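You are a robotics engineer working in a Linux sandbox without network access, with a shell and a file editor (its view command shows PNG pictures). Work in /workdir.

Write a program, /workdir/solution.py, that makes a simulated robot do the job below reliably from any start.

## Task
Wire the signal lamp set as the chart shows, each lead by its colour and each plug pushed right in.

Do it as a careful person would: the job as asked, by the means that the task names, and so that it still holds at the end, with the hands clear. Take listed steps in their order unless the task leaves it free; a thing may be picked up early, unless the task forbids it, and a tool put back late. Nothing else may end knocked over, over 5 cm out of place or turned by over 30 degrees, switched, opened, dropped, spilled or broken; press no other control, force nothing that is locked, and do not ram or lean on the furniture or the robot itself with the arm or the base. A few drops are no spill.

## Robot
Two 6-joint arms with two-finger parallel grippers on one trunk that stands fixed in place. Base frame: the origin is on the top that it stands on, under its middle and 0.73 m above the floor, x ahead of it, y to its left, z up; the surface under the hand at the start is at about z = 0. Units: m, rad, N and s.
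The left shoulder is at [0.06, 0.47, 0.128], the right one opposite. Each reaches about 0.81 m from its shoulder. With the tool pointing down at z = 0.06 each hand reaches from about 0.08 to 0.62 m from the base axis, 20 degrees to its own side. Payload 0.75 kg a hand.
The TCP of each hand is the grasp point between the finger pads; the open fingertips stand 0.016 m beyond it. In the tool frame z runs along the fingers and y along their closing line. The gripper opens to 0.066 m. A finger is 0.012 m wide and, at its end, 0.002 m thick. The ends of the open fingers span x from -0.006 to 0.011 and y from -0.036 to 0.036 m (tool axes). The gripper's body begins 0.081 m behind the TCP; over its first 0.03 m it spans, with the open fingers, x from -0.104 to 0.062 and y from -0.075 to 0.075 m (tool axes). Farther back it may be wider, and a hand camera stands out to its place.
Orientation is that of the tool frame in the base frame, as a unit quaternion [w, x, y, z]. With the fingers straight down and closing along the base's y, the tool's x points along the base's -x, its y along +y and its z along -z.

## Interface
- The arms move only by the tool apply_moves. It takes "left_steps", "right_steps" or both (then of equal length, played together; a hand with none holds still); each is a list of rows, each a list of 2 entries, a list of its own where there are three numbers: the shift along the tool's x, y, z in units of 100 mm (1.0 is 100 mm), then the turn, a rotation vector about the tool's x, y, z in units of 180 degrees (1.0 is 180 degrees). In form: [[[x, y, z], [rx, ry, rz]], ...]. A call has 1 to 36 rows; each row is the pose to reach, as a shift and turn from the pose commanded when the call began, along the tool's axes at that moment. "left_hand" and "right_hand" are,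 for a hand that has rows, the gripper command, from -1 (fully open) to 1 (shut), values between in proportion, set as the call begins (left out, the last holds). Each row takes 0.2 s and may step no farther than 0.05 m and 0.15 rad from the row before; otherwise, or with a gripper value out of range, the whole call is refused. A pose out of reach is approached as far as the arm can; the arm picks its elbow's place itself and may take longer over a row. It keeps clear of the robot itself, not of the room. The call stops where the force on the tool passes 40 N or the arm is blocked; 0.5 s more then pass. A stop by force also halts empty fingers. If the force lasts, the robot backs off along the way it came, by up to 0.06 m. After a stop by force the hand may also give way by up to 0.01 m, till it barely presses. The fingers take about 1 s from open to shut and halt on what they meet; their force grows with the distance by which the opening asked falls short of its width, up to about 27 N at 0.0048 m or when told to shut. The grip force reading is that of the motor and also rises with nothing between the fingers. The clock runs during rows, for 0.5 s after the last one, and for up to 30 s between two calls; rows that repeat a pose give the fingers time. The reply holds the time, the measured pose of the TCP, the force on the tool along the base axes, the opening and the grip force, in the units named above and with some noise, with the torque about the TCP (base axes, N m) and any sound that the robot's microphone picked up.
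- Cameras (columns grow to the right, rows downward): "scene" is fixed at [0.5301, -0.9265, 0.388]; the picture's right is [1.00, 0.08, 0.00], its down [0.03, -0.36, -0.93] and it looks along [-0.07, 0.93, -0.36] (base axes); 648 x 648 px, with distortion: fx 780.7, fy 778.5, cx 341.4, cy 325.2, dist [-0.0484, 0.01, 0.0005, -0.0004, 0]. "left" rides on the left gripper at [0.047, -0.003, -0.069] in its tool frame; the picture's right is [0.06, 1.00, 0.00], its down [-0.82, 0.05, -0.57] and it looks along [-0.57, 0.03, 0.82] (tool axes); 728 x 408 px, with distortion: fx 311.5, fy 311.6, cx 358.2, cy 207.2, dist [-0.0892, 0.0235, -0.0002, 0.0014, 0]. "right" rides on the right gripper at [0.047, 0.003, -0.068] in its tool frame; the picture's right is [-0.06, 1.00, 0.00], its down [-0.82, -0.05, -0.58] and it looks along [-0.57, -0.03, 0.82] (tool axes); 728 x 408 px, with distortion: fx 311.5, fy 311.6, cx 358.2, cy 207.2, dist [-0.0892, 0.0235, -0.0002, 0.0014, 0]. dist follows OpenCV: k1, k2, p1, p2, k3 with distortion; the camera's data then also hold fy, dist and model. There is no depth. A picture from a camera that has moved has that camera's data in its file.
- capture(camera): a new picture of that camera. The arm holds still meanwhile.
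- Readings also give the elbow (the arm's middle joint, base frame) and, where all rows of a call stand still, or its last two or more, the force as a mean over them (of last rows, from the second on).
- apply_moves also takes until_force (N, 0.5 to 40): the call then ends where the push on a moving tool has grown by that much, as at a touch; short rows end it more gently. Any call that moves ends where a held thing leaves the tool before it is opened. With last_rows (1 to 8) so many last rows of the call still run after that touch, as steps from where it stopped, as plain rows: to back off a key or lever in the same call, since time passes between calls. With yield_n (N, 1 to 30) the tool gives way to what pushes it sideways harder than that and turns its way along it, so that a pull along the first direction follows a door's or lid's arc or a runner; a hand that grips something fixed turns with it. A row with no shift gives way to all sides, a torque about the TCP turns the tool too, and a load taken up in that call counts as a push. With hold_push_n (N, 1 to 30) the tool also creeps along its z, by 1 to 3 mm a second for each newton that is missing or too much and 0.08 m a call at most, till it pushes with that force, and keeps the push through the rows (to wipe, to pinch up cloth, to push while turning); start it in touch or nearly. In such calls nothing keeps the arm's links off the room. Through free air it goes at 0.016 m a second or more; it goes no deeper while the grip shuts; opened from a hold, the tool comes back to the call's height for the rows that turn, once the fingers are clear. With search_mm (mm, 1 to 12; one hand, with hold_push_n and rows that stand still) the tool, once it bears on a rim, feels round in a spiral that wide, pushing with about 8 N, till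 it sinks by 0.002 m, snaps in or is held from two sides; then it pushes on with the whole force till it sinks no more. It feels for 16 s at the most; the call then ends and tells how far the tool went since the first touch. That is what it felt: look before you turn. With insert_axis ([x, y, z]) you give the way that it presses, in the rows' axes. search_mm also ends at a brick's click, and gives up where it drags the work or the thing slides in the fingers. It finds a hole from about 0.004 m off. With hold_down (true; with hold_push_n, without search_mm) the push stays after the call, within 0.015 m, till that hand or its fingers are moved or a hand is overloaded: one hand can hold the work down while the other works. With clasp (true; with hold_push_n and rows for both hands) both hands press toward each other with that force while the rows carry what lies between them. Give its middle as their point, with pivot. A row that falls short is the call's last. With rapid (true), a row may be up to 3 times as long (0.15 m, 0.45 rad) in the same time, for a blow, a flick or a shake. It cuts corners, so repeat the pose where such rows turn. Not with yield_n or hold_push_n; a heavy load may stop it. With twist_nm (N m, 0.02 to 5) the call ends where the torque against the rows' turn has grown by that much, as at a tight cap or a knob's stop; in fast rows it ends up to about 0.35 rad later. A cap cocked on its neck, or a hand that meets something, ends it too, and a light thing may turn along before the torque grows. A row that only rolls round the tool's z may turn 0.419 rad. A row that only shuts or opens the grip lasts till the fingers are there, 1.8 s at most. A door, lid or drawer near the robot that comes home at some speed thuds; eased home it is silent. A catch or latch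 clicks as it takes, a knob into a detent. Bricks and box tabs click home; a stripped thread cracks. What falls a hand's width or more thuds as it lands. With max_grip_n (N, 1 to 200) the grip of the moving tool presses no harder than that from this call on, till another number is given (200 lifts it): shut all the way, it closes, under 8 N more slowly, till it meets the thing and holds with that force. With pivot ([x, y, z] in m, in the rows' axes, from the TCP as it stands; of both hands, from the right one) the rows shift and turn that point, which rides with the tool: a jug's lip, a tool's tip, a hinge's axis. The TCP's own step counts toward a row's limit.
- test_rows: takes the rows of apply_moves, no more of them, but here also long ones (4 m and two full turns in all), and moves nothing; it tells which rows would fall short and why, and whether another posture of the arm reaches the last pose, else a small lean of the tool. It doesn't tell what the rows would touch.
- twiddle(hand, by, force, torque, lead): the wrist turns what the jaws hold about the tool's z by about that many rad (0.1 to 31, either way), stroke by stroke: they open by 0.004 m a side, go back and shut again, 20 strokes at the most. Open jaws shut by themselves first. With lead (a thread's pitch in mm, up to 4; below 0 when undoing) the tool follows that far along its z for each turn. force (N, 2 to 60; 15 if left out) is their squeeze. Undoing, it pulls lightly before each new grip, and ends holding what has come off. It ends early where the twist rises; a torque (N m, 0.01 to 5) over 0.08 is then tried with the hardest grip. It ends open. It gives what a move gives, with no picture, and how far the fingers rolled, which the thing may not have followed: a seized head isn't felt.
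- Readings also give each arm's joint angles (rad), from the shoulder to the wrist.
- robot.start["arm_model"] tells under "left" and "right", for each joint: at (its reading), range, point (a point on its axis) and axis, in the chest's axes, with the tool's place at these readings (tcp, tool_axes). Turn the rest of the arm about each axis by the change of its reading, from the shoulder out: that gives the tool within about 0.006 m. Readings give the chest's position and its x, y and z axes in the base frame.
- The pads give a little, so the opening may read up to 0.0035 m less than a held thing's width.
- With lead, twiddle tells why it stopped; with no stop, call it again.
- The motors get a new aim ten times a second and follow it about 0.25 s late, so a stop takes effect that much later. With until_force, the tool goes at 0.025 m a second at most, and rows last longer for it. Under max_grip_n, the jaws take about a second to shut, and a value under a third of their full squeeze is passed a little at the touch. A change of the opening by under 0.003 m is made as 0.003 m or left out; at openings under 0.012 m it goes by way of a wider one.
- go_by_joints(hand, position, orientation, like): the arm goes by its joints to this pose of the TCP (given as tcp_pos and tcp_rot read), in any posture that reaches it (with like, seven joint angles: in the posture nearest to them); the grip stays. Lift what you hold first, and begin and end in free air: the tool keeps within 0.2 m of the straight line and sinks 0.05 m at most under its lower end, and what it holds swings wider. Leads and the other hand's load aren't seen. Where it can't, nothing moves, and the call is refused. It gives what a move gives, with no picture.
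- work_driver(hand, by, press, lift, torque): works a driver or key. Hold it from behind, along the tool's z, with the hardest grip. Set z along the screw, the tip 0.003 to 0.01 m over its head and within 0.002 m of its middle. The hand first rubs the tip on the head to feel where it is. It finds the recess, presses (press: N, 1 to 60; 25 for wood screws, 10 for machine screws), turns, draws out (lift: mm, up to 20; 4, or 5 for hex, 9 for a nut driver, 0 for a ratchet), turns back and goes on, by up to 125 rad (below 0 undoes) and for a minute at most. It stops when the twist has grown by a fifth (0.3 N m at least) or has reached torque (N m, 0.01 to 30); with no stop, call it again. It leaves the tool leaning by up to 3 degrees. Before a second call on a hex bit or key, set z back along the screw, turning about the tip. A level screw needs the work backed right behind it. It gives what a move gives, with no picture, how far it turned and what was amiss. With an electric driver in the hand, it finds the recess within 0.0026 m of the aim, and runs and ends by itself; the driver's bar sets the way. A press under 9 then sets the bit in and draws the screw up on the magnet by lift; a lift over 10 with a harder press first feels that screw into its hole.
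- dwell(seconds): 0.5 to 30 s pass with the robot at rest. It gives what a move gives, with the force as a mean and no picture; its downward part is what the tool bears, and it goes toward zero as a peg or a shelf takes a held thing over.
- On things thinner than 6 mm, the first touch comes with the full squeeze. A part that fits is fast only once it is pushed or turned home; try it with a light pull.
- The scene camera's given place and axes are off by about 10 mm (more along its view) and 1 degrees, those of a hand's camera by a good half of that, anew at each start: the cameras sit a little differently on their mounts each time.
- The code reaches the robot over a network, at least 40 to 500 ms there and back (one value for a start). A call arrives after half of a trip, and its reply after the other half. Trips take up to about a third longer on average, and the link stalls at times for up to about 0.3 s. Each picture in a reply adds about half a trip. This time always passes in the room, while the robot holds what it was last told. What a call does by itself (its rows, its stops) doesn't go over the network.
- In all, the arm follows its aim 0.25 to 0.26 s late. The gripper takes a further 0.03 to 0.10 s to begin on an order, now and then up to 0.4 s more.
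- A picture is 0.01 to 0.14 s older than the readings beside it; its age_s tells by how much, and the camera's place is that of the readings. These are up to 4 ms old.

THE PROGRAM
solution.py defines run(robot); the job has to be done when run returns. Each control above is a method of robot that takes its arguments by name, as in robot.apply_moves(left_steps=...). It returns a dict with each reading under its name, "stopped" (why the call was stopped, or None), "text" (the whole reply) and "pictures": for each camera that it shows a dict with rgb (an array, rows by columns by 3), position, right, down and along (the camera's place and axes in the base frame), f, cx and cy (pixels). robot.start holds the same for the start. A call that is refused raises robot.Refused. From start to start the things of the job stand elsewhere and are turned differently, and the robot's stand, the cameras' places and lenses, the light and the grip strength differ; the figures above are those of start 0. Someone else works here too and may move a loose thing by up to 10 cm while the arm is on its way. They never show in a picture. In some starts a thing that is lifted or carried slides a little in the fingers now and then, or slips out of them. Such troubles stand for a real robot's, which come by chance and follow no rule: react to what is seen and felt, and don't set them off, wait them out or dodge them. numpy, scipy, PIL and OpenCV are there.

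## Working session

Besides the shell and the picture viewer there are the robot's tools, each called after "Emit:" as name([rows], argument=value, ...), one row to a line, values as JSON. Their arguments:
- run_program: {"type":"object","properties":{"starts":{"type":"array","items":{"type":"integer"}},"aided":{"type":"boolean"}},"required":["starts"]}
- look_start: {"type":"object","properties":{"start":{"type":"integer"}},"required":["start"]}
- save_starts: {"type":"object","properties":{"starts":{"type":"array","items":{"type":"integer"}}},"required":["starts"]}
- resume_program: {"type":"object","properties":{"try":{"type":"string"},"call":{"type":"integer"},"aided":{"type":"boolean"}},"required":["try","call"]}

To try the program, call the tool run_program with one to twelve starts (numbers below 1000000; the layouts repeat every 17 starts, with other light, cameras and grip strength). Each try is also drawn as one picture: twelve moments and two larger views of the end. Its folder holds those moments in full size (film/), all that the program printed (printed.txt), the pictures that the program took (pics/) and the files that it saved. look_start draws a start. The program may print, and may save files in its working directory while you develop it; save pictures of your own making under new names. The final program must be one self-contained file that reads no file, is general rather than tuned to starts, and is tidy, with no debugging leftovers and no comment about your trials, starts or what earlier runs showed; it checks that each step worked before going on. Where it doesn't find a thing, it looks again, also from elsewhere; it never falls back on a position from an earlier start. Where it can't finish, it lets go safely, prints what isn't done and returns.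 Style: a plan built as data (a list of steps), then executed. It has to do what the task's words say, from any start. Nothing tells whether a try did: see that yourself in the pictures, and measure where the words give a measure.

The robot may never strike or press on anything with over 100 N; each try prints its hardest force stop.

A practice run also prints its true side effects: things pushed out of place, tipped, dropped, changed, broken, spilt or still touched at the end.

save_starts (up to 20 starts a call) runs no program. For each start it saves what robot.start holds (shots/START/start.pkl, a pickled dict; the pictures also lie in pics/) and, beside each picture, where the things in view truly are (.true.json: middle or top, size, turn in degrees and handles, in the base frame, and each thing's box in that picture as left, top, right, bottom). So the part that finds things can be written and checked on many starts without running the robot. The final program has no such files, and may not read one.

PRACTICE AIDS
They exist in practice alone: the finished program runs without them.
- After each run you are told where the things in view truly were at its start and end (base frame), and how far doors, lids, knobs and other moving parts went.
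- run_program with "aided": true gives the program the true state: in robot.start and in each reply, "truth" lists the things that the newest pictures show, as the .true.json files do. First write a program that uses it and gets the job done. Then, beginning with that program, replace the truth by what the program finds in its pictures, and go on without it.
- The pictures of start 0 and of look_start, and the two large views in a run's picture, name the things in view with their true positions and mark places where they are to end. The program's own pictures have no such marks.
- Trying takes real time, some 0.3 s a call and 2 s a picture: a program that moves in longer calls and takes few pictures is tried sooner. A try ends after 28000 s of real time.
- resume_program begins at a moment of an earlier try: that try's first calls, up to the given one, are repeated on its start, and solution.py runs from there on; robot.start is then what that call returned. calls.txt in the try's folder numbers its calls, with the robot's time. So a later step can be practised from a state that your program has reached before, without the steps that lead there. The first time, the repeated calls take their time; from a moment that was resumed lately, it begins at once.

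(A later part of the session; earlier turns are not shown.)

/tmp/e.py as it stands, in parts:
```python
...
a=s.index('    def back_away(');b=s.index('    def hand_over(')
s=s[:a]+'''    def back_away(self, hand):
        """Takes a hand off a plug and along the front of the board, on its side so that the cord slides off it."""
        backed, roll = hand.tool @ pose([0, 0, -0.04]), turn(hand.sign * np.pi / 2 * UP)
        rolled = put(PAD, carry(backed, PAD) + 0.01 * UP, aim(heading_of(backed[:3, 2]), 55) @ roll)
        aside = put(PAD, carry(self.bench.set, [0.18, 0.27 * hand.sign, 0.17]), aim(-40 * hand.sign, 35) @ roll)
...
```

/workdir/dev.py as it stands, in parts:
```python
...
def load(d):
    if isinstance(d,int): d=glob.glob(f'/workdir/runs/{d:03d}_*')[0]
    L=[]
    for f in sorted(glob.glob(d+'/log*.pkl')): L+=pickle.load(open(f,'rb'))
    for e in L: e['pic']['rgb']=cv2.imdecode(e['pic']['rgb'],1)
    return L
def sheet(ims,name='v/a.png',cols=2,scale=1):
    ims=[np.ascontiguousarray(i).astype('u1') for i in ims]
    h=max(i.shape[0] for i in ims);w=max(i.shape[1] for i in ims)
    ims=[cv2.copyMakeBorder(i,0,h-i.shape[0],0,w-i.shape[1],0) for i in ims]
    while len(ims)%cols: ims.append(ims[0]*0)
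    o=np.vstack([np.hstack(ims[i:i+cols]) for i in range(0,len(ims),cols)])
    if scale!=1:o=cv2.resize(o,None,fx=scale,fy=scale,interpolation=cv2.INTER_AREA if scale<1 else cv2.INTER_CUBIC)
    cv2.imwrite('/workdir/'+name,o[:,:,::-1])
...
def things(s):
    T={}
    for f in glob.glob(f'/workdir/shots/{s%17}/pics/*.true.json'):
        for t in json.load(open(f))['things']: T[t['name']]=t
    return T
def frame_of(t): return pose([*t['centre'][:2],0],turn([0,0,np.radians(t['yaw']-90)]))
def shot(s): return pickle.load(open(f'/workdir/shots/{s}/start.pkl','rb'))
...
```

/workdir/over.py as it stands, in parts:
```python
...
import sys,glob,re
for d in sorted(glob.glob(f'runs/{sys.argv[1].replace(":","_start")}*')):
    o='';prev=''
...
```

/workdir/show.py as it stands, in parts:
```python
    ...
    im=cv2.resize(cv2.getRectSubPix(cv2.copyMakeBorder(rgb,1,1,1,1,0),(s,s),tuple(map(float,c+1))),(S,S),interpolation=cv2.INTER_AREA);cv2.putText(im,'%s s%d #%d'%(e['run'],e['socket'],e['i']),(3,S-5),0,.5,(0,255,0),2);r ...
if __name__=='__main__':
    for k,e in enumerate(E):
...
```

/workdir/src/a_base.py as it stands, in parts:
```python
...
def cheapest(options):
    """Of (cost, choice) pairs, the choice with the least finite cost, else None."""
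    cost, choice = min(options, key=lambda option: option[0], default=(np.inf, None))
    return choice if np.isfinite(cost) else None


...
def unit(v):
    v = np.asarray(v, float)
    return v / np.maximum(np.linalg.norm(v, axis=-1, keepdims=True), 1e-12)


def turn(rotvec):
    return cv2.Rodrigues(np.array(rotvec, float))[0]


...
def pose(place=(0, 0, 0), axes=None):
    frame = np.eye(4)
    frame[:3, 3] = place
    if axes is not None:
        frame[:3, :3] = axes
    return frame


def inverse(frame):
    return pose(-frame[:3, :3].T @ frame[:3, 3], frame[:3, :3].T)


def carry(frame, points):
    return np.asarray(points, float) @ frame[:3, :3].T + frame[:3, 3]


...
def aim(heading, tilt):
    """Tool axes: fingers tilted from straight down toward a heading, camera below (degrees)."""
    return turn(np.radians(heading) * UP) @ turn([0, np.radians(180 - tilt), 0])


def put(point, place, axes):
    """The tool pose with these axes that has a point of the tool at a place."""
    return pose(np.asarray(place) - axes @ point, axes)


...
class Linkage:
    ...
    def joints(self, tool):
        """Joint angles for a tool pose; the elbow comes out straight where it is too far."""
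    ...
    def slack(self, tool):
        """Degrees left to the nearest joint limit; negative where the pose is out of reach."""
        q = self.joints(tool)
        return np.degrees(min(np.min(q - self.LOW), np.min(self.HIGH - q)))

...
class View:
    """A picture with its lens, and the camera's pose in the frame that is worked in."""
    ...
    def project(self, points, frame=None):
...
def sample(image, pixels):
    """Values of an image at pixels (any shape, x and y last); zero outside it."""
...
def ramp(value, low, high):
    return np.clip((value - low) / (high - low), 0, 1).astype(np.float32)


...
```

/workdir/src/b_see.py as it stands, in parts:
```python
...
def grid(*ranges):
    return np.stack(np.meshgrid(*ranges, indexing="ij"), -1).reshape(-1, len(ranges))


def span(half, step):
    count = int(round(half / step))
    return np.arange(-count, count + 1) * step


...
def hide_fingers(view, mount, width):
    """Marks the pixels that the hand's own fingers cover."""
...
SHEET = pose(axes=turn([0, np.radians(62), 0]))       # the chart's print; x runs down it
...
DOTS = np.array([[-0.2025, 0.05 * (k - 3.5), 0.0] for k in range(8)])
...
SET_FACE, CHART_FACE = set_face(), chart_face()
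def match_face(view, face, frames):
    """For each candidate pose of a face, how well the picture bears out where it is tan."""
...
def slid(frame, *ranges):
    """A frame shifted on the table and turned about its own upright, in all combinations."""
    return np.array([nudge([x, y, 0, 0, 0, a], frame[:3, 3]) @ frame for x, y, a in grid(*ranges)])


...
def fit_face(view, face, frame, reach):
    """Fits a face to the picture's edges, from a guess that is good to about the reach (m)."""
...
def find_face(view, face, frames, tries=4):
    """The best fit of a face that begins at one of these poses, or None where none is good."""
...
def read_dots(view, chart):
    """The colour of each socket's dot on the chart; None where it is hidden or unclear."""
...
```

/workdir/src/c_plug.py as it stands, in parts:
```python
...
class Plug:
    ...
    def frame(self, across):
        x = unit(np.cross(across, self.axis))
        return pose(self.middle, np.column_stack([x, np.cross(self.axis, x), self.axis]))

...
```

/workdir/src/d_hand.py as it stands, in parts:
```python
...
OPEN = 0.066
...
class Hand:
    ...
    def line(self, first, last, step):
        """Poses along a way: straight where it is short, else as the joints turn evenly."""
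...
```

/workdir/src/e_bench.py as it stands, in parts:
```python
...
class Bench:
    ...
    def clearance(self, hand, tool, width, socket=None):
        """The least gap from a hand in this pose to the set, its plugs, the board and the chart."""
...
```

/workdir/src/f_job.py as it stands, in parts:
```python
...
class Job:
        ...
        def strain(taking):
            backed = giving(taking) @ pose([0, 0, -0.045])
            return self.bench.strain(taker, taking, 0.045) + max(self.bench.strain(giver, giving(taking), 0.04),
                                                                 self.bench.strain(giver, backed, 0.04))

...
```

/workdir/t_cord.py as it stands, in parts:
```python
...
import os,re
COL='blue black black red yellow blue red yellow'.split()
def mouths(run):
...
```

```bash
cd /workdir && ls shots | tr '\n' ' '; ls runs | tr '\n' ' '; python - <<'E'
from dev import *
for s in range(17):
    T=things(s); c=[t for n,t in T.items() if 'chart' in n][0]; st=T['signal lamp set']
    F=frame_of(st); print(s,np.round(st['centre'],3),round(st['yaw']),'chart',np.round(c['centre'],3),round(c['yaw']),'rel',carry(inverse(F),c['centre']).round(3), 'cam',np.round(shot(s)['pictures']['scene']['position'],2))
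E
```

```text
0 1 10 11 12 13 14 15 16 2 3 4 5 6 7 8 9 002_start0 003_start1 003_start16 003_start3 003_start7 004_start1 005_start1 006_start7 007_start1 008_start1 009_start1 010_start1 011_start1 012_start1 013_start1 014_start1 015_start1 016_start1 017_start1 018_start1 018_start12 018_start3 019_start1 020_start1 021_start1 022_start1 023_start12 023_start3 024_start12 024_start2 024_start3 024_start4 024_start5 024_start6 025_start5 026_start0 026_start1 026_start10 026_start11 026_start13 026_start7 026_start8 026_start9 027_start14 027_start15 027_start16 027_start19 027_start22 027_start23 027_start25 027_start27 028_start101 028_start102 028_start103 028_start104 028_start105 028_start106 028_start107 028_start108 028_start110 028_start112 029_start104 030_start110 031_start110 032_start104 033_start24 033_start26 033_start28 033_start29 033_start30 033_start31 034_start109 034_start111 034_start113 034_start114 034_start115 034_start116 034_start117 034_start118 034_start126 034_start128 034_start130 034_start133 035_start116 036_start116 037_start116 038_start116 039_start116 040_start119 040_start120 040_start121 040_start122 040_start123 040_start124 040_start125 040_start127 040_start129 040_start147 040_start150 040_start167 041_start123 042_start124 043_start124 044_start131 044_start132 044_start134 044_start135 044_start136 044_start137 044_start138 044_start141 044_start142 044_start143 044_start144 044_start146 0 [ 0.403 -0.046  0.049] 81 chart [ 0.16  -0.029  0.133] 81 rel [-0.243 -0.021  0.133] cam [ 0.53 -0.93  0.39]
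1 [ 0.401 -0.018  0.049] 84 chart [ 0.158 -0.084  0.133] 86 rel [-0.235 -0.091  0.133] cam [0.86 0.35 0.93]
2 [0.398 0.109 0.049] 96 chart [0.156 0.149 0.133] 92 rel [-0.236  0.065  0.133] cam [ 0.93 -0.63  0.47]
3 [0.436 0.04  0.049] 98 chart [0.17  0.117 0.133] 91 rel [-0.253  0.113  0.133] cam [0.68 0.91 0.41]
4 [0.419 0.024 0.049] 90 chart [0.161 0.072 0.133] 88 rel [-0.258  0.048  0.133] cam [0.77 0.84 0.43]
5 [ 0.458 -0.033  0.049] 99 chart [ 0.211 -0.088  0.133] 89 rel [-0.253 -0.016  0.133] cam [1.11 0.46 0.78]
6 [ 0.429 -0.056  0.049] 86 chart [ 0.176 -0.018  0.133] 90 rel [-0.255  0.02   0.133] cam [0.85 1.09 0.54]
7 [0.423 0.046 0.049] 100 chart [0.164 0.09  0.133] 102 rel [-0.247  0.088  0.133] cam [0.87 0.74 0.71]
8 [ 0.421 -0.012  0.049] 78 chart [0.178 0.059 0.133] 79 rel [-0.252  0.019  0.133] cam [ 0.77 -0.85  0.47]
9 [0.427 0.017 0.049] 90 chart [ 0.168 -0.083  0.133] 91 rel [-0.259 -0.1    0.133] cam [0.76 0.85 0.41]
10 [ 0.45  -0.049  0.049] 90 chart [ 0.179 -0.038  0.133] 87 rel [-0.271  0.011  0.133] cam [0.9  1.03 0.66]
11 [0.452 0.043 0.049] 83 chart [ 0.207 -0.028  0.133] 82 rel [-0.235 -0.1    0.133] cam [0.94 0.79 0.41]
12 [ 0.417 -0.027  0.049] 82 chart [0.188 0.08  0.133] 79 rel [-0.242  0.074  0.133] cam [0.84 0.71 0.56]
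13 [0.442 0.02  0.049] 95 chart [ 0.173 -0.033  0.133] 98 rel [-0.273 -0.029  0.133] cam [0.57 0.9  0.36]
14 [ 0.432 -0.022  0.049] 87 chart [ 0.189 -0.049  0.133] 89 rel [-0.241 -0.04   0.133] cam [0.83 0.67 0.65]
15 [ 0.415 -0.063  0.049] 89 chart [0.17  0.049 0.133] 91 rel [-0.247  0.108  0.133] cam [0.62 0.79 0.4 ]
16 [ 0.403 -0.019  0.049] 94 chart [0.18  0.005 0.133] 95 rel [-0.221  0.039  0.133] cam [ 0.84 -0.75  0.54]
```

```bash
cd /workdir && ls runs/044_start143 runs/044_start143/pics | head -30; nproc; cat > t_chart.py <<'E'
from dev import *
from multiprocessing import Pool
import os
cv2.setNumThreads(1)
TRUE='blue black black red yellow blue red yellow'.split()
def true_chart(s):
    c=[t for n,t in things(s).items() if 'chart' in n][0]
    return frame_of(c)@pose([.0965,0,0])
def views(d):
    L=load(d);out=[];sf=None
    for i,e in enumerate(L):
        if 'chart' not in e['tag']:continue
        if e['cam']=='scene':
            v=View(e['pic'])
            if sf is None:
                b=find_face(v,SET_FACE,slid(e['set'],span(0.11,0.01),span(0.125,0.0125),span(0.21,0.07)))
                if b: sf=e['set']@inverse(b.frame)@v.frame
            if sf is not None: v.frame=sf
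        else:
            v=View(e['pic'],e['tool']@e['mount']);hide_fingers(v,e['mount'],e['width'])
        out.append((i,e['cam'],e['set'],v))
    return out
def one(d):
    s=int(d.split('start')[1]);o=[]
    for i,cam,S,v in views(d):
        frames=slid(S@pose([-0.16,0,0]),span(0.12,0.015),span(0.27,0.015),span(0.35,0.07))
        sc=match_face(v,CHART_FACE,frames);T=true_chart(s)
        g=find_face(v,CHART_FACE,frames,tries=6)
        t=fit_face(v,CHART_FACE,T,.01)
        def show(g):
            if not g:return '-'
            r=read_dots(v,g.frame)
            return '%d/%d err%s %s'%(g.hits,g.misses,(1e3*(carry(g.frame@SHEET,DOTS)-carry(T@SHEET,DOTS)).mean(0)).round(),''.join('.' if a is None else '+' if a==b else 'X' for a,b in zip(r,TRUE)))
        o.append('%s %d %s max %.2f off %s true %.2f | %s | from truth %s'%(d[5:],i,cam,sc.max(),((frames[sc.argmax()]-T)[:2,3]*1e3).round(),match_face(v,CHART_FACE,T[None])[0],show(g),show(t)))
    return '\n'.join(o)
if __name__=='__main__':
    D=sum((sorted(glob.glob(f'runs/{a.replace(":","_start")}*')) for a in sys.argv[1:]),[])
    for r in Pool(4).imap(one,D):print(r)
E
time python t_chart.py 044:143 044:138 040:121
```

```text
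runs/044_start143:
calls.txt
film
film.png
log.pkl
moves.pkl
notes.txt
pics
printed.txt
solution.py
states.pkl

runs/044_start143/pics:
000_left.json
000_left.png
000_right.json
000_right.png
000_scene.json
000_scene.png
001_left.json
001_left.png
002_right.json
002_right.png
007_left.json
007_left.png
010_left.json
010_left.png
012_left.json
012_left.png
016_right.json
2
044_start143 8 scene max 0.64 off [-19. 105.] true 0.48 | 73/17 err[ -5. 120.   5.] XXXXX... | from truth 81/45 err[14. 17.  2.] .++++++.
044_start143 9 left max 0.77 off [-4. -0.] true 0.76 | 112/26 err[ 3. -1. -6.] +++++++. | from truth 109/29 err[-1. -0. -6.] +++++++.
044_start143 10 right max 0.71 off [ 11. -15.] true 0.74 | 129/15 err[ 12. -11.  -7.] +++++++. | from truth 131/13 err[11. -9. -7.] +++++++.
044_start143 11 left max 0.72 off [-19. -15.] true 0.73 | 85/28 err[ 1. -0. -6.] ++++++.. | from truth 87/26 err[ 4.  1. -7.] ++++++..
044_start143 12 right max 0.76 off [-109.  105.] true 0.55 | 58/30 err[-70.  44.  -4.] ........ | from truth 83/21 err[  5.  -5. -11.] ++++....
044_start143 13 left max 0.77 off [-4. -0.] true 0.82 | 103/24 err[13.  9. -2.] +++++++. | from truth 101/27 err[ 8.  6. -4.] +++++++.
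044_start143 14 right max 0.72 off [ 11. -15.] true 0.67 | 110/22 err[ 16. -21.  -3.] +++++.+. | from truth 109/24 err[ 15. -18.  -4.] +++++.+.
044_start143 21 scene max 0.63 off [-19. 104.] true 0.47 | 74/16 err[ -5. 119.   4.] XXXXX... | from truth 80/46 err[13. 16.  1.] .++++++.
044_start143 22 left max 0.77 off [-4. -1.] true 0.74 | 111/27 err[ 3. -2. -5.] +++++++. | from truth 108/30 err[-1. -0. -5.] +++++++.
044_start143 23 right max 0.73 off [ 11. -16.] true 0.77 | 129/15 err[ 12. -11.  -6.] +++++++. | from truth 127/17 err[10. -9. -6.] +++++++.
044_start143 24 left max 0.73 off [-19. -16.] true 0.72 | 91/25 err[-3. -5. -6.] ++++++.. | from truth 91/24 err[ 3.  1. -7.] ++++++..
044_start143 25 right max 0.75 off [-64.  44.] true 0.63 | 59/31 err[-65.  37.  -2.] ........ | from truth 84/20 err[  6.  -5. -10.] +++++...
044_start143 26 left max 0.76 off [-4. -1.] true 0.82 | 102/24 err[12.  8. -2.] +++++++. | from truth 102/26 err[ 9.  6. -3.] +++++++.
044_start143 27 right max 0.72 off [ 11. -16.] true 0.67 | 112/22 err[ 15. -19.  -4.] +++++.+. | from truth 112/22 err[ 15. -18.  -4.] +++++.+.
044_start143 34 scene max 0.64 off [-19. 104.] true 0.48 | 74/16 err[ -5. 120.   5.] XXXXX... | from truth 53/74 err[ 6.  2. -3.] .++++++.
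044_start143 35 left max 0.78 off [-4. -1.] true 0.77 | 113/25 err[ 3. -2. -6.] +++++++. | from truth 110/28 err[-0. -1. -6.] +++++++.
044_start143 36 right max 0.72 off [ 11. -16.] true 0.75 | 128/15 err[ 12. -11.  -7.] +++++++. | from truth 129/14 err[ 10. -10.  -7.] +++++++.
044_start143 37 left max 0.72 off [-19. -16.] true 0.73 | 95/22 err[ 1. -2. -6.] ++++++.. | from truth 97/20 err[ 5.  2. -7.] ++++++..
044_start143 38 right max 0.75 off [-79.  59.] true 0.59 | 62/29 err[-77.  67.  -3.] ........ | from truth 84/20 err[  6.  -5. -11.] +++++...
044_start143 39 left max 0.77 off [-4. -1.] true 0.81 | 103/24 err[12.  7. -3.] +++++++. | from truth 102/25 err[ 9.  5. -4.] +++++++.
044_start143 40 right max 0.72 off [ 11. -16.] true 0.68 | 111/22 err[ 15. -19.  -4.] +++++.+. | from truth 110/23 err[ 15. -18.  -4.] +++++.+.
044_start138 8 scene max 0.52 off [-11. 179.] true 0.32 | 47/30 err[ 21. 109.   5.] ........ | from truth 39/58 err[-1.  6. -3.] ....++..
044_start138 9 left max 0.78 off [-11.  -1.] true 0.64 | 93/29 err[-9.  0. -5.] ++++++.. | from truth 89/31 err[-3.  3. -4.] ++++++..
044_start138 10 right max 0.61 off [-131.   59.] true 0.50 | - | from truth 57/87 err[-1. -7. -0.] ........
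044_start138 11 left max 0.73 off [-11.  -1.] true 0.61 | 79/17 err[ 8. 10. -7.] +++++... | from truth 78/19 err[-1.  4. -5.] +++++...
044_start138 12 right max 0.65 off [-71.  14.] true 0.37 | - | from truth 30/87 err[-1.  2.  3.] ...X....
044_start138 13 left max 0.77 off [-11.  -1.] true 0.67 | 88/16 err[ 7.  7. -1.] ++++++.. | from truth 88/16 err[ 7.  8. -1.] ++++++..
044_start138 14 right max 0.65 off [ 34. -46.] true 0.47 | 123/14 err[ 17. -28.  -8.] +++++++. | from truth 61/75 err[ 1. -9. -6.] ........
044_start138 21 scene max 0.52 off [-26. 194.] true 0.31 | 47/30 err[ 24. 113.   6.] ........ | from truth 37/60 err[-1.  6. -3.] ....++..
044_start138 22 left max 0.77 off [-11.  -1.] true 0.64 | 93/29 err[-9.  0. -5.] ++++++.. | from truth 92/28 err[-3.  3. -5.] ++++++..
044_start138 23 right max 0.63 off [-86.  89.] true 0.52 | - | from truth 79/65 err[  5. -10.  -6.] ...+++++
044_start138 24 left max 0.75 off [-11.  -1.] true 0.62 | 76/21 err[-5.  1. -5.] +++++... | from truth 78/19 err[-2.  3. -5.] +++++...
044_start138 25 right max 0.66 off [-56.  14.] true 0.43 | - | from truth 30/85 err[-1.  2.  5.] ...X....
044_start138 26 left max 0.76 off [-11.  -1.] true 0.66 | 89/16 err[ 7.  7. -1.] ++++++.. | from truth 89/16 err[ 7.  7. -1.] ++++++..
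044_start138 27 right max 0.66 off [ 34. -46.] true 0.48 | 122/14 err[ 18. -27.  -8.] +++++++. | from truth 59/77 err[  2. -10.  -5.] ........
044_start138 34 scene max 0.52 off [-11. 178.] true 0.31 | 44/32 err[ 25. 113.   6.] ........ | from truth 39/60 err[ 1.  7. -3.] ....++..
044_start138 35 left max 0.77 off [-11.  -2.] true 0.65 | 93/29 err[-2.  3. -5.] ++++++.. | from truth 94/28 err[-2.  3. -5.] ++++++..
044_start138 36 right max 0.64 off [-41.  43.] true 0.54 | 83/61 err[-34.  41.  -7.] ......++ | from truth 84/60 err[ 4. -7. -6.] ...+++++
040_start121 8 scene max 0.67 off [-12. 106.] true 0.49 | 100/26 err[15. 43.  8.] ..+++++. | from truth 66/65 err[ 8. 14.  5.] ........
040_start121 9 left max 0.75 off [-12.   1.] true 0.69 | 92/29 err[-2.  1. -5.] ++++++.. | from truth 92/28 err[-2.  3. -5.] ++++++..
040_start121 10 right max 0.62 off [-132.   61.] true 0.50 | - | from truth 63/81 err[ 0. -8. -1.] ........
040_start121 11 left max 0.71 off [-42. -14.] true 0.55 | 66/17 err[-28. -14.  -4.] +++++... | from truth 60/14 err[ 7.  9. -7.] +++++...
040_start121 12 right max 0.66 off [-87.  61.] true 0.36 | 87/57 err[-59.  73.  -3.] ........ | from truth 28/93 err[-1.  4.  4.] ...X....
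040_start121 13 left max 0.76 off [3. 1.] true 0.68 | 76/18 err[ 8.  9. -2.] +++++... | from truth 75/19 err[ 7.  8. -2.] +++++...
040_start121 14 right max 0.66 off [ 33. -44.] true 0.51 | 127/13 err[ 17. -24. -10.] ++++++++ | from truth 76/58 err[  6. -12.  -7.] ...+++++
real	0m27.178s
user	0m38.908s
sys	0m0.710s
```

```bash
cd /workdir && cat > t_dots.py <<'E'
from t_chart import *
d=sorted(glob.glob(f'runs/{sys.argv[1].replace(":","_start")}*'))[0];s=int(d.split('start')[1]);ims=[]
for i,cam,S,v in views(d):
    if str(i) not in sys.argv[2:]:continue
    frames=slid(S@pose([-0.16,0,0]),span(0.12,0.015),span(0.27,0.015),span(0.35,0.07))
    g=find_face(v,CHART_FACE,frames,tries=6);chart=g.frame
    angles = np.linspace(0, 2 * np.pi, 8, endpoint=False)
    middle = 0.003 * np.column_stack([np.cos(angles), np.sin(angles), 0 * angles])
    beside = np.array([[0, 0.015, 0], [0, -0.015, 0], [0.023, 0.013, 0], [0.023, -0.013, 0]])
    im=cv2.resize(v.rgb,None,fx=2,fy=2,interpolation=cv2.INTER_CUBIC).clip(0,255).astype('u1')
    for dot in DOTS:
        pixels = v.project(carry(chart @ SHEET, dot + np.vstack([middle, beside])))
        rgb = sample(v.rgb, pixels) + 1
        ink, panel, paper = np.median(rgb[:8], axis=0), rgb[8:10], rgb[10:]
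        print(i,ink.round(),(ink/paper.mean(0)).round(2),panel.round().tolist(),paper.round().tolist(),sample(v.clear,pixels).min())
        for p in pixels:cv2.circle(im,tuple((p*2+.5).round().astype(int)),1,(255,0,255),-1)
    for p in v.project(carry(chart,CHART_FACE.edge)):cv2.circle(im,tuple((p*2+.5).round().astype(int)),1,(0,200,0),-1)
    ims.append(im[:400] if cam!='scene' else im[300:1000,600:])
sheet(ims,cols=1)
E
python t_dots.py 044:143 8 9 10
```

```text
8 [57. 55. 54.] [0.25 0.25 0.25] [[220.0, 202.0, 155.0], [218.0, 203.0, 159.0]] [[231.0, 225.0, 220.0], [228.0, 224.0, 215.0]] 1.0
8 [223.  81.  67.] [0.97 0.36 0.31] [[217.0, 200.0, 154.0], [219.0, 200.0, 154.0]] [[228.0, 222.0, 216.0], [233.0, 227.0, 221.0]] 1.0
8 [237. 213.  54.] [1.01 0.94 0.25] [[218.0, 201.0, 158.0], [218.0, 202.0, 156.0]] [[233.0, 226.0, 220.0], [234.0, 227.0, 218.0]] 1.0
8 [ 68. 142. 213.] [0.3  0.63 0.97] [[218.0, 203.0, 160.0], [216.0, 198.0, 153.0]] [[230.0, 225.0, 220.0], [232.0, 226.0, 221.0]] 1.0
8 [224.  79.  65.] [0.98 0.35 0.3 ] [[217.0, 199.0, 152.0], [217.0, 200.0, 154.0]] [[230.0, 225.0, 218.0], [228.0, 222.0, 215.0]] 1.0
8 [203. 180.  39.] [0.89 0.81 0.18] [[1.0, 1.0, 1.0], [218.0, 197.0, 147.0]] [[225.0, 220.0, 216.0], [229.0, 223.0, 217.0]] 0.0
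8 [1. 1. 1.] [1. 1. 1.] [[1.0, 1.0, 1.0], [1.0, 1.0, 1.0]] [[1.0, 1.0, 1.0], [1.0, 1.0, 1.0]] 0.0
8 [1. 1. 1.] [1. 1. 1.] [[1.0, 1.0, 1.0], [1.0, 1.0, 1.0]] [[1.0, 1.0, 1.0], [1.0, 1.0, 1.0]] 0.0
9 [ 79. 160. 234.] [0.33 0.66 0.96] [[227.0, 221.0, 179.0], [226.0, 219.0, 179.0]] [[238.0, 245.0, 247.0], [237.0, 243.0, 243.0]] 1.0
9 [57. 57. 62.] [0.24 0.23 0.25] [[227.0, 221.0, 180.0], [229.0, 223.0, 181.0]] [[239.0, 246.0, 249.0], [239.0, 246.0, 249.0]] 1.0
9 [58. 58. 62.] [0.24 0.23 0.25] [[227.0, 220.0, 180.0], [226.0, 221.0, 180.0]] [[239.0, 246.0, 249.0], [239.0, 246.0, 249.0]] 1.0
9 [236.  88.  74.] [0.99 0.36 0.3 ] [[227.0, 222.0, 181.0], [228.0, 222.0, 181.0]] [[236.0, 246.0, 246.0], [240.0, 247.0, 250.0]] 1.0
9 [246. 235.  70.] [1.02 0.95 0.28] [[230.0, 223.0, 180.0], [229.0, 223.0, 180.0]] [[241.0, 248.0, 251.0], [241.0, 248.0, 251.0]] 1.0
9 [ 72. 166. 251.] [0.29 0.67 1.  ] [[231.0, 225.0, 184.0], [229.0, 223.0, 182.0]] [[244.0, 249.0, 250.0], [242.0, 249.0, 252.0]] 1.0
9 [241.  89.  75.] [0.99 0.36 0.3 ] [[231.0, 225.0, 184.0], [230.0, 224.0, 183.0]] [[242.0, 249.0, 252.0], [243.0, 251.0, 252.0]] 1.0
9 [247. 237.  64.] [2.02 1.89 0.51] [[1.0, 1.0, 1.0], [230.0, 224.0, 181.0]] [[1.0, 1.0, 1.0], [244.0, 249.0, 250.0]] 0.0
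10 [ 62. 134. 217.] [0.27 0.6  0.99] [[215.0, 195.0, 144.0], [216.0, 197.0, 148.0]] [[231.0, 222.0, 218.0], [229.0, 222.0, 219.0]] 1.0
10 [44. 40. 41.] [0.19 0.18 0.19] [[213.0, 194.0, 143.0], [212.0, 193.0, 142.0]] [[228.0, 222.0, 218.0], [228.0, 221.0, 217.0]] 1.0
10 [49. 41. 38.] [0.21 0.19 0.17] [[215.0, 196.0, 145.0], [212.0, 193.0, 144.0]] [[229.0, 222.0, 219.0], [228.0, 221.0, 218.0]] 1.0
10 [209.  79.  56.] [0.91 0.36 0.26] [[218.0, 193.0, 148.0], [220.0, 193.0, 144.0]] [[230.0, 221.0, 218.0], [228.0, 220.0, 218.0]] 1.0
10 [227. 200.  70.] [0.99 0.9  0.32] [[212.0, 192.0, 132.0], [209.0, 190.0, 145.0]] [[231.0, 224.0, 214.0], [229.0, 222.0, 218.0]] 1.0
10 [112. 134. 181.] [0.49 0.6  0.81] [[193.0, 186.0, 168.0], [211.0, 195.0, 158.0]] [[225.0, 221.0, 225.0], [229.0, 224.0, 220.0]] 1.0
10 [205. 122.  89.] [0.88 0.57 0.42] [[216.0, 155.0, 117.0], [216.0, 194.0, 159.0]] [[232.0, 208.0, 203.0], [232.0, 223.0, 221.0]] 1.0
10 [220. 194. 103.] [0.96 0.89 0.5 ] [[213.0, 190.0, 111.0], [214.0, 196.0, 137.0]] [[227.0, 217.0, 198.0], [228.0, 222.0, 216.0]] 1.0
```

View /workdir/v/a.png

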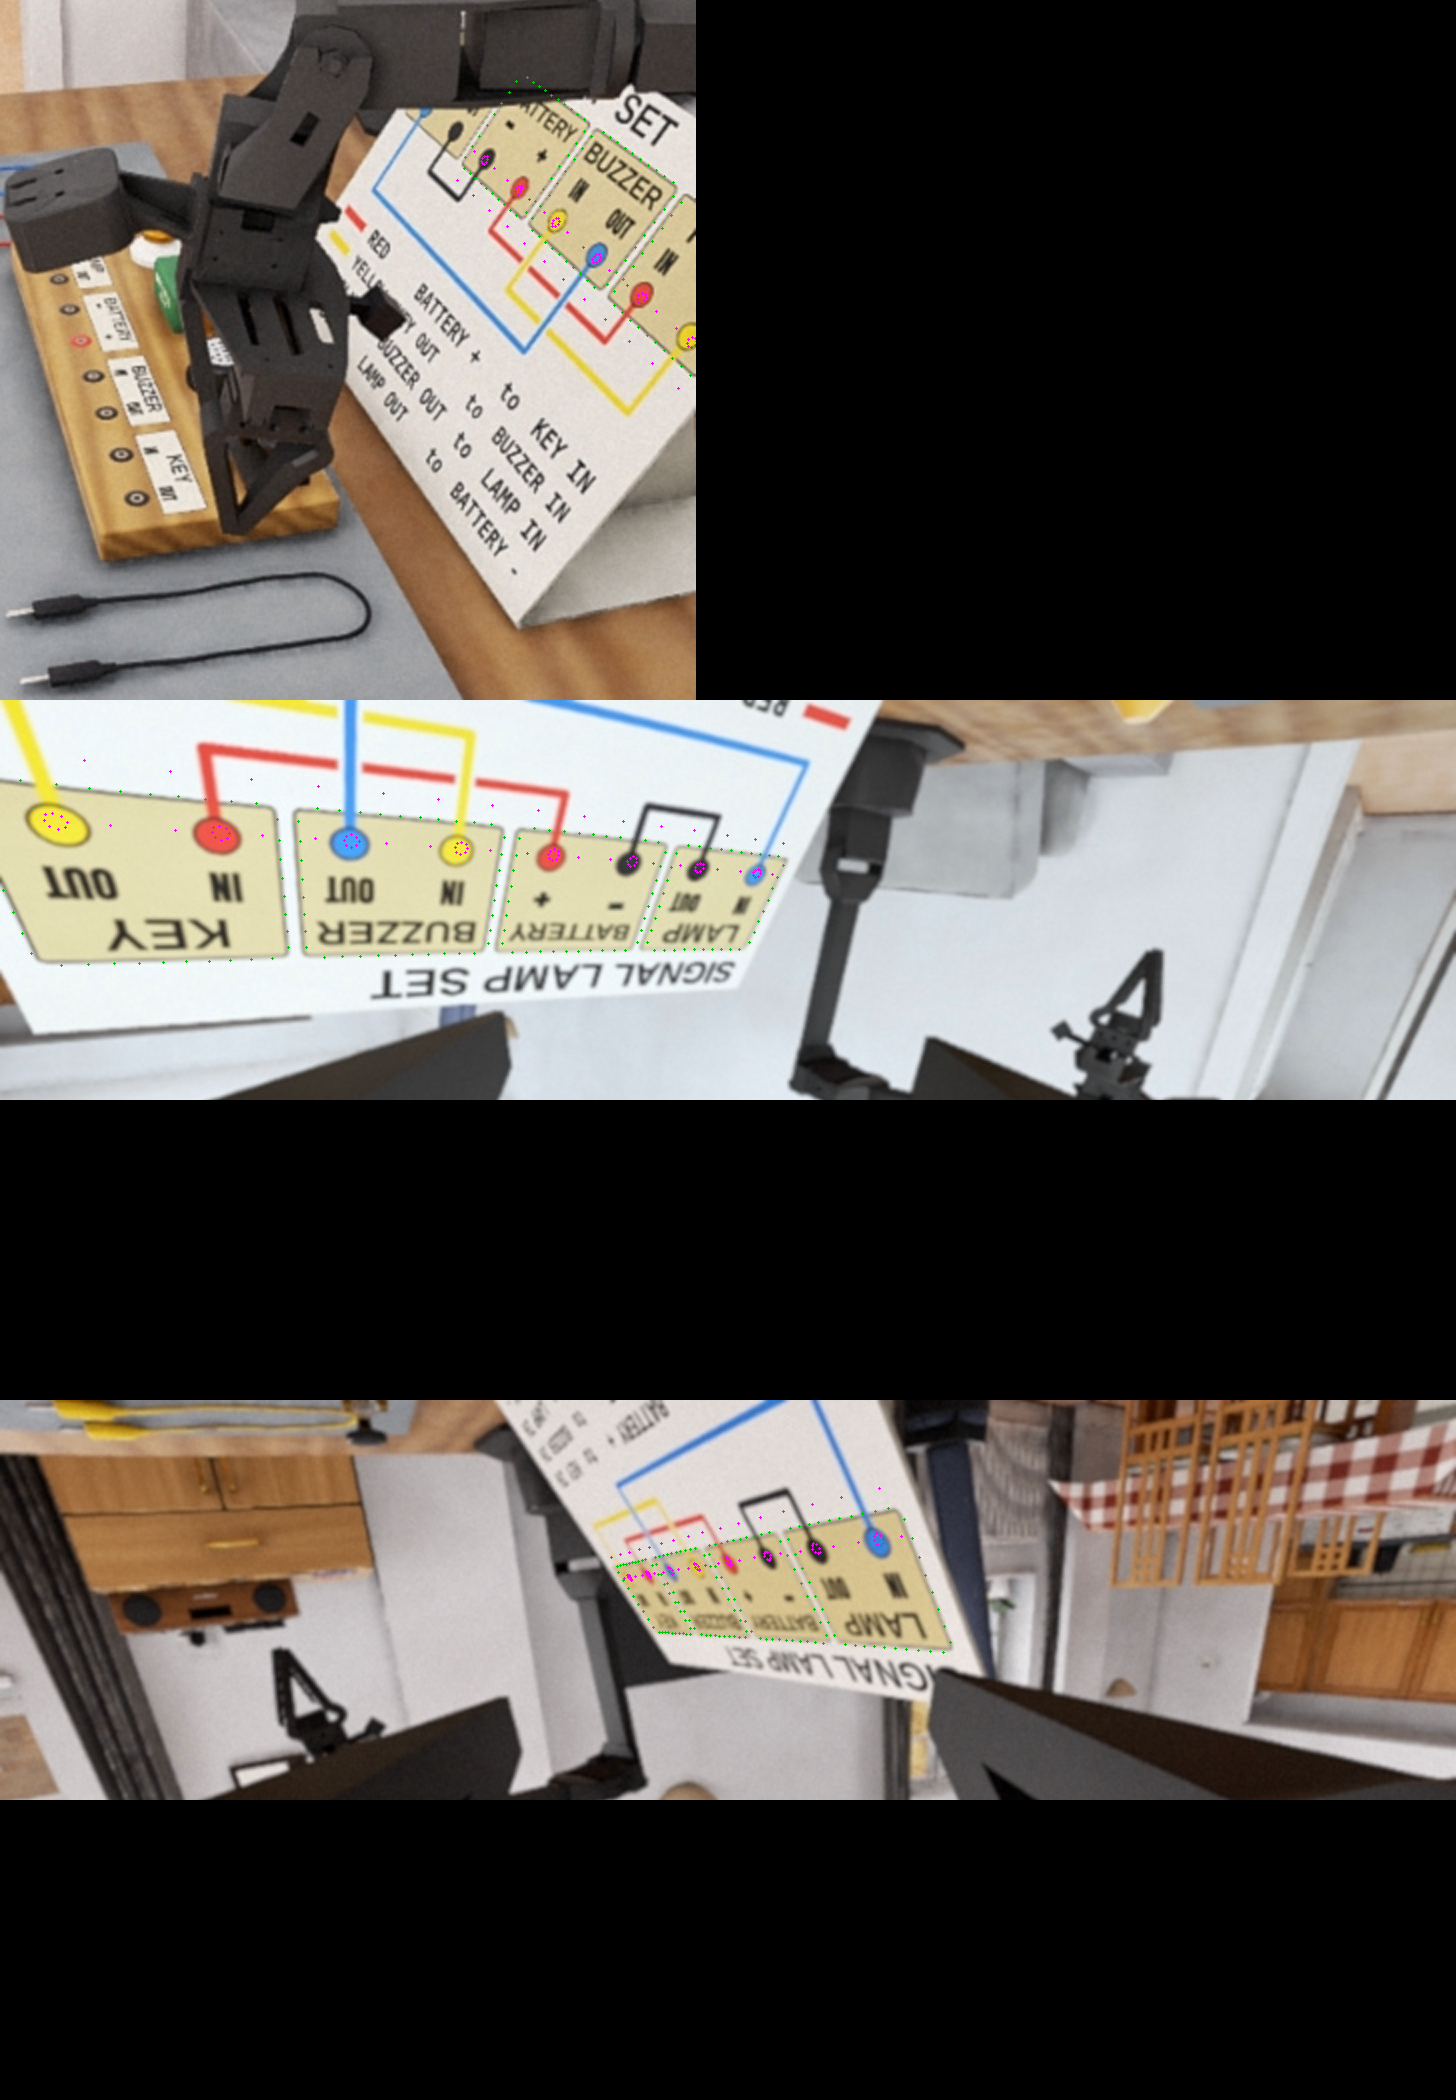

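```bash
cd /workdir && cat > t_cview.py <<'E'
from t_chart import *
class R:
    def __init__(s,n): s.start=shot(n)
    def capture(s,camera): return s.start
def vp(job,hand,chart,dist):
    options=[];sheet_=chart@SHEET
    middle=carry(sheet_,DOTS.mean(axis=0))
    sight=hand.mount[:3,3]+dist*unit([-0.2,0,1])
    for heading,tilt in grid(np.arange(110,181,5),np.arange(20,81,5)):
        tool=put(sight,middle,aim(-heading*hand.sign,tilt))
        options.append((100*tool[:3,2]@sheet_[:3,2]+job.bench.strain(hand,tool,OPEN),(tool,heading,tilt)))
    return cheapest(options)
if __name__=='__main__':
  off=float(sys.argv[1]);dist=float(sys.argv[2])
  for n in range(17):
    job=Job(R(n));job.bench.set=frame_of(things(n)['signal lamp set']);T=true_chart(n);o='%2d'%n
    for h in job.hands:
        c=vp(job,h,job.bench.set@pose([-.155,off*h.sign,0]),dist)
        if c is None:o+=' | none';continue
        tool,hd,tl=c;v=View(job.robot.start['pictures'][h.side],tool@h.mount);hide_fingers(v,h.mount,OPEN)
        ok=[sample(v.clear,v.project(carry(T@SHEET,d+np.array([[0,.02,0],[0,-.02,0],[.03,.02,0],[.03,-.02,0]])))).min()>.9 for d in DOTS]
        w=np.linalg.norm(v.project(carry(T@SHEET,DOTS+[0,.007,0]))-v.project(carry(T@SHEET,DOTS-[0,.007,0])),axis=1).min()
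        job.bench.chart=T;rest=pose([0.42,0.42*h.sign,0.22],aim(0,10))
        way=h.line(rest,tool,.025);gap=min(job.bench.clearance(h,t,OPEN) for t in way);job.bench.chart=None
        o+=' | h%d t%d %s q%s %s px%.1f gap%.3f sl%.0f'%(hd,tl,tool[:3,3].round(2),np.degrees(h.linkage.joints(tool)).round().astype(int),''.join('+' if k else '.' for k in ok),w,gap,min(map(h.slack,way)))
    print(o)
E
python t_cview.py 0.06 0.3
```

```text
 0 | h145 t55 [0.32 0.16 0.3 ] q[-29  60  56 -53 113 103] ++++++.. px4.3 gap0.128 sl7 | h145 t60 [ 0.31 -0.18  0.28] q[  26   63   67   55  113 -109] ..++++++ px7.4 gap0.143 sl7
 1 | h145 t55 [0.32 0.17 0.3 ] q[-27  63  61 -52 114 105] ++++++++ px3.9 gap0.155 sl6 | h145 t60 [ 0.31 -0.17  0.28] q[  27   62   65   56  112 -108] ....++++ px8.3 gap0.111 sl8
 2 | h140 t50 [0.28 0.26 0.31] q[-19  79  76 -46 115 109] +++++... px6.9 gap0.071 sl5 | h145 t55 [ 0.32 -0.09  0.3 ] q[ 37  52  43  56 110 -93] .+++++++ px4.4 gap0.154 sl10
 3 | h140 t55 [0.33 0.19 0.3 ] q[-25  64  63 -53 112 104] ++++.... px7.8 gap0.079 sl8 | h140 t55 [ 0.35 -0.18  0.3 ] q[  25   60   56   53  113 -102] ++++++++ px3.7 gap0.177 sl7
 4 | h140 t55 [0.32 0.2  0.3 ] q[-23  68  68 -52 112 106] +++++... px5.8 gap0.129 sl8 | h145 t60 [ 0.34 -0.15  0.28] q[  28   56   56   57  113 -104] ++++++++ px5.2 gap0.154 sl7
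 5 | h140 t60 [0.36 0.11 0.28] q[-30  51  47 -59 109  98] ++++++.. px4.6 gap0.129 sl11 | h130 t45 [ 0.33 -0.26  0.33] q[  16   75   66   45  114 -101] ..++++++ px4.9 gap0.134 sl6
 6 | h145 t60 [0.35 0.13 0.28] q[-29  51  48 -58 114 101] ++++++.. px6.1 gap0.158 sl6 | h140 t55 [ 0.32 -0.22  0.3 ] q[  20   68   67   51  114 -108] .+++++++ px4.8 gap0.144 sl6
 7 | h145 t60 [0.33 0.17 0.28] q[-25  59  61 -56 114 108] +++++... px9.6 gap0.117 sl6 | h140 t50 [ 0.33 -0.17  0.32] q[ 27  64  56  50 112 -99] +++++++. px3.0 gap0.142 sl8
 8 | h140 t50 [0.33 0.21 0.31] q[-23  67  61 -49 115 104] ++++++.. px4.5 gap0.121 sl5 | h145 t60 [ 0.33 -0.13  0.28] q[  30   55   54   58  112 -103] .+++++++ px6.9 gap0.146 sl8
 9 | h140 t55 [0.32 0.2  0.3 ] q[-23  66  65 -52 112 105] ++++++++ px3.9 gap0.170 sl8 | h145 t60 [ 0.34 -0.16  0.28] q[  27   55   54   57  115 -105] ...+++++ px7.7 gap0.098 sl5
10 | h140 t55 [0.35 0.13 0.3 ] q[-29  55  48 -55 110  97] ++++++.. px5.0 gap0.152 sl10 | h135 t50 [ 0.33 -0.24  0.31] q[  18   71   66   48  113 -104] .+++++++ px5.0 gap0.162 sl7
11 | h135 t50 [0.34 0.26 0.31] q[-15  70  65 -48 116 106] ..++++++ px2.8 gap0.138 sl4 | h145 t65 [ 0.37 -0.11  0.26] q[ 30  42  39  64 114 -98] ...+++++ px9.2 gap0.136 sl6
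12 | h140 t50 [0.32 0.18 0.31] q[-27  67  60 -49 112 100] ++++.... px5.5 gap0.112 sl8 | h145 t60 [ 0.33 -0.17  0.28] q[  26   59   61   56  114 -107] ++++++++ px6.0 gap0.145 sl6
13 | h140 t55 [0.34 0.18 0.3 ] q[-25  62  60 -53 112 103] ++++++++ px5.7 gap0.167 sl8 | h140 t55 [ 0.35 -0.18  0.3 ] q[  24   60   57   53  114 -103] ..++++++ px4.8 gap0.144 sl6
14 | h140 t55 [0.33 0.17 0.3 ] q[-26  62  59 -53 111 102] +++++++. px4.4 gap0.139 sl9 | h140 t55 [ 0.33 -0.19  0.3 ] q[  24   65   63   53  112 -104] ...+++++ px5.9 gap0.138 sl8
15 | h145 t60 [0.33 0.11 0.28] q[-32  52  50 -58 111 100] ++++.... px8.2 gap0.119 sl9 | h140 t55 [ 0.31 -0.24  0.3 ] q[  18   71   72   50  115 -110] ++++++++ px3.5 gap0.162 sl5
16 | h145 t60 [0.31 0.14 0.28] q[-31  58  60 -57 110 104] +++++... px7.2 gap0.135 sl10 | h140 t55 [ 0.31 -0.22  0.3 ] q[  21   71   72   51  113 -108] ..++++++ px3.8 gap0.112 sl7
```

```bash
cd /workdir && cat > t_cview2.py <<'E'
from t_cview import *
job=Job(R(0));job.bench.set=pose([.43,.05,0]);h=job.hands[0]
rng=np.random.default_rng(0)
C=[pose([rng.uniform(.14,.23),rng.uniform(-.18,.18),0],turn([0,0,np.radians(rng.uniform(-14,14))]))@pose([.0965,0,0]) for _ in range(300)]
M=np.diag([1,-1,1,1.])
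probe=DOTS[:,None]+np.array([[0,.007,0],[0,-.007,0],[-.03,.03,0],[-.03,-.03,0],[.04,.03,0],[.04,-.03,0]])
P=np.array([[carry(c@SHEET,probe) for c in C],[carry(M@c@M@SHEET,probe) for c in C]])
v=View(job.robot.start['pictures']['left']);hide_fingers(v,h.mount,OPEN)
res=[]
for x,y,z,hd,tl in grid(np.arange(.36,.56,.02),np.arange(.06,.4,.03),[.14,.17,.2,.23,.26,.3],np.arange(100,161,10),np.arange(60,96,5)):
    tool=pose([x,y,z],aim(-hd,tl))
    if h.slack(tool)<6 or np.degrees(h.linkage.joints(tool)[2])<28:continue
    px=v.project(P,tool@h.mount)
    ok=(sample(v.clear,px).min(axis=(2,3))>.9)
    size=np.linalg.norm(px[:,:,:,0]-px[:,:,:,1],axis=-1).min(axis=2)
    res.append(((x,y,z,hd,tl),(ok*ramp(size,2.5,6.5)).max(0)))
have=np.zeros(len(C))
for k in range(5):
    p,q=max(res,key=lambda r:np.maximum(have,r[1]).mean()+.02*r[1].mean())
    have=np.maximum(have,q);print(np.round(p,2),q.mean(),have.mean(),(have>.3).mean(),np.degrees(h.linkage.joints(pose(p[:3],aim(-p[3],p[4])))).round())
E
time python t_cview2.py
```

```text
[  0.42   0.12   0.17 140.    85.  ] 0.7118125 0.711812524733444 0.9366666666666666 [-23.  28.  44. -77. 114. 110.]
[  0.42   0.06   0.14 140.    95.  ] 0.56254286 0.852682451394697 0.9833333333333333 [-29.  14.  30. -89. 112. 105.]
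[  0.36   0.21   0.2  140.    75.  ] 0.5366171 0.9008282349382838 0.9866666666666667 [-17.  51.  74. -61. 113. 123.]
[  0.36   0.3    0.2  130.    75.  ] 0.37237352 0.9206441126142939 0.9933333333333333 [ -3.  59.  86. -57. 113. 129.]
[  0.4    0.15   0.2  140.    75.  ] 0.60506874 0.9285871559257308 0.9933333333333333 [-22.  40.  54. -67. 112. 112.]
real	1m3.792s
user	0m51.190s
sys	0m0.311s
```

```bash
cd /workdir && cat > t_cview3.py <<'E'
from t_cview import *
for n in range(17):
    job=Job(R(n));job.bench.set=frame_of(things(n)['signal lamp set']);T=true_chart(n);o='%2d'%n;job.bench.chart=T
    for x,y,z,hd,tl in eval(sys.argv[1]):
      for h in job.hands:
        tool=pose([x,y*h.sign,z],aim(-hd*h.sign,tl));v=View(job.robot.start['pictures'][h.side],tool@h.mount);hide_fingers(v,h.mount,OPEN)
        ok=[sample(v.clear,v.project(carry(T@SHEET,d+np.array([[-.02,.025,0],[-.02,-.025,0],[.035,.025,0],[.035,-.025,0]])))).min()>.9 for d in DOTS]
        w=np.linalg.norm(v.project(carry(T@SHEET,DOTS+[0,.007,0]))-v.project(carry(T@SHEET,DOTS-[0,.007,0])),axis=1).min()
        rest=pose([0.42,0.42*h.sign,0.22],aim(0,10))
        way=h.line(rest,tool,.025);gap=min(job.bench.clearance(h,t,OPEN) for t in way)
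        o+=' | %d px%.1f g%.0f'%(sum(ok),w,gap*1e3)
    print(o)
E
python t_cview3.py "[(.42,.12,.18,140,83),(.37,.21,.2,140,75),(.42,.07,.17,144,88)]"
```

```text
 0 | 8 px5.2 g69 | 7 px8.7 g82 | 8 px3.5 g110 | 8 px6.6 g89 | 8 px6.4 g46 | 6 px10.4 g73
 1 | 8 px5.0 g65 | 6 px9.4 g81 | 8 px3.5 g103 | 8 px7.0 g91 | 8 px6.1 g57 | 5 px11.2 g72
 2 | 5 px11.0 g33 | 8 px4.4 g87 | 6 px8.2 g54 | 8 px3.1 g147 | 4 px13.0 g16 | 8 px5.3 g74
 3 | 5 px9.9 g58 | 8 px4.8 g58 | 7 px7.2 g82 | 8 px3.4 g107 | 5 px11.9 g36 | 8 px5.9 g26
 4 | 6 px8.2 g66 | 8 px5.8 g74 | 8 px5.9 g88 | 8 px4.3 g101 | 6 px9.8 g55 | 8 px7.1 g58
 5 | 8 px5.0 g65 | 6 px9.3 g38 | 8 px3.4 g111 | 7 px6.4 g77 | 8 px6.3 g44 | 5 px11.5 g32
 6 | 8 px6.5 g67 | 7 px7.2 g65 | 8 px4.6 g115 | 8 px5.1 g80 | 7 px7.9 g39 | 7 px8.8 g58
 7 | 6 px10.7 g80 | 8 px4.0 g65 | 8 px8.3 g93 | 8 px2.5 g108 | 5 px12.7 g69 | 8 px5.0 g30
 8 | 6 px6.7 g49 | 8 px7.2 g80 | 8 px4.4 g101 | 8 px5.5 g93 | 6 px8.3 g35 | 8 px8.6 g69
 9 | 8 px5.5 g60 | 6 px8.7 g65 | 8 px4.0 g89 | 8 px6.2 g99 | 8 px6.7 g49 | 5 px10.5 g51
10 | 8 px5.7 g60 | 7 px8.1 g44 | 8 px4.0 g114 | 8 px5.9 g73 | 8 px7.0 g35 | 6 px9.8 g40
11 | 8 px5.1 g49 | 7 px8.6 g75 | 8 px3.3 g80 | 8 px6.3 g112 | 7 px6.5 g37 | 6 px10.6 g47
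12 | 6 px7.2 g56 | 8 px6.8 g79 | 8 px4.7 g97 | 8 px5.2 g89 | 5 px9.0 g41 | 8 px8.2 g69
13 | 8 px7.2 g60 | 7 px6.5 g50 | 8 px5.5 g88 | 8 px4.4 g100 | 8 px8.7 g44 | 6 px8.1 g28
14 | 8 px5.7 g54 | 7 px8.1 g62 | 8 px4.0 g104 | 8 px5.7 g90 | 8 px7.1 g40 | 6 px9.9 g55
15 | 7 px8.0 g84 | 8 px5.8 g71 | 8 px5.8 g119 | 8 px4.1 g79 | 6 px9.7 g55 | 8 px7.1 g63
16 | 8 px7.6 g89 | 8 px6.1 g70 | 8 px5.6 g105 | 8 px4.1 g89 | 7 px9.2 g73 | 7 px7.5 g62
```

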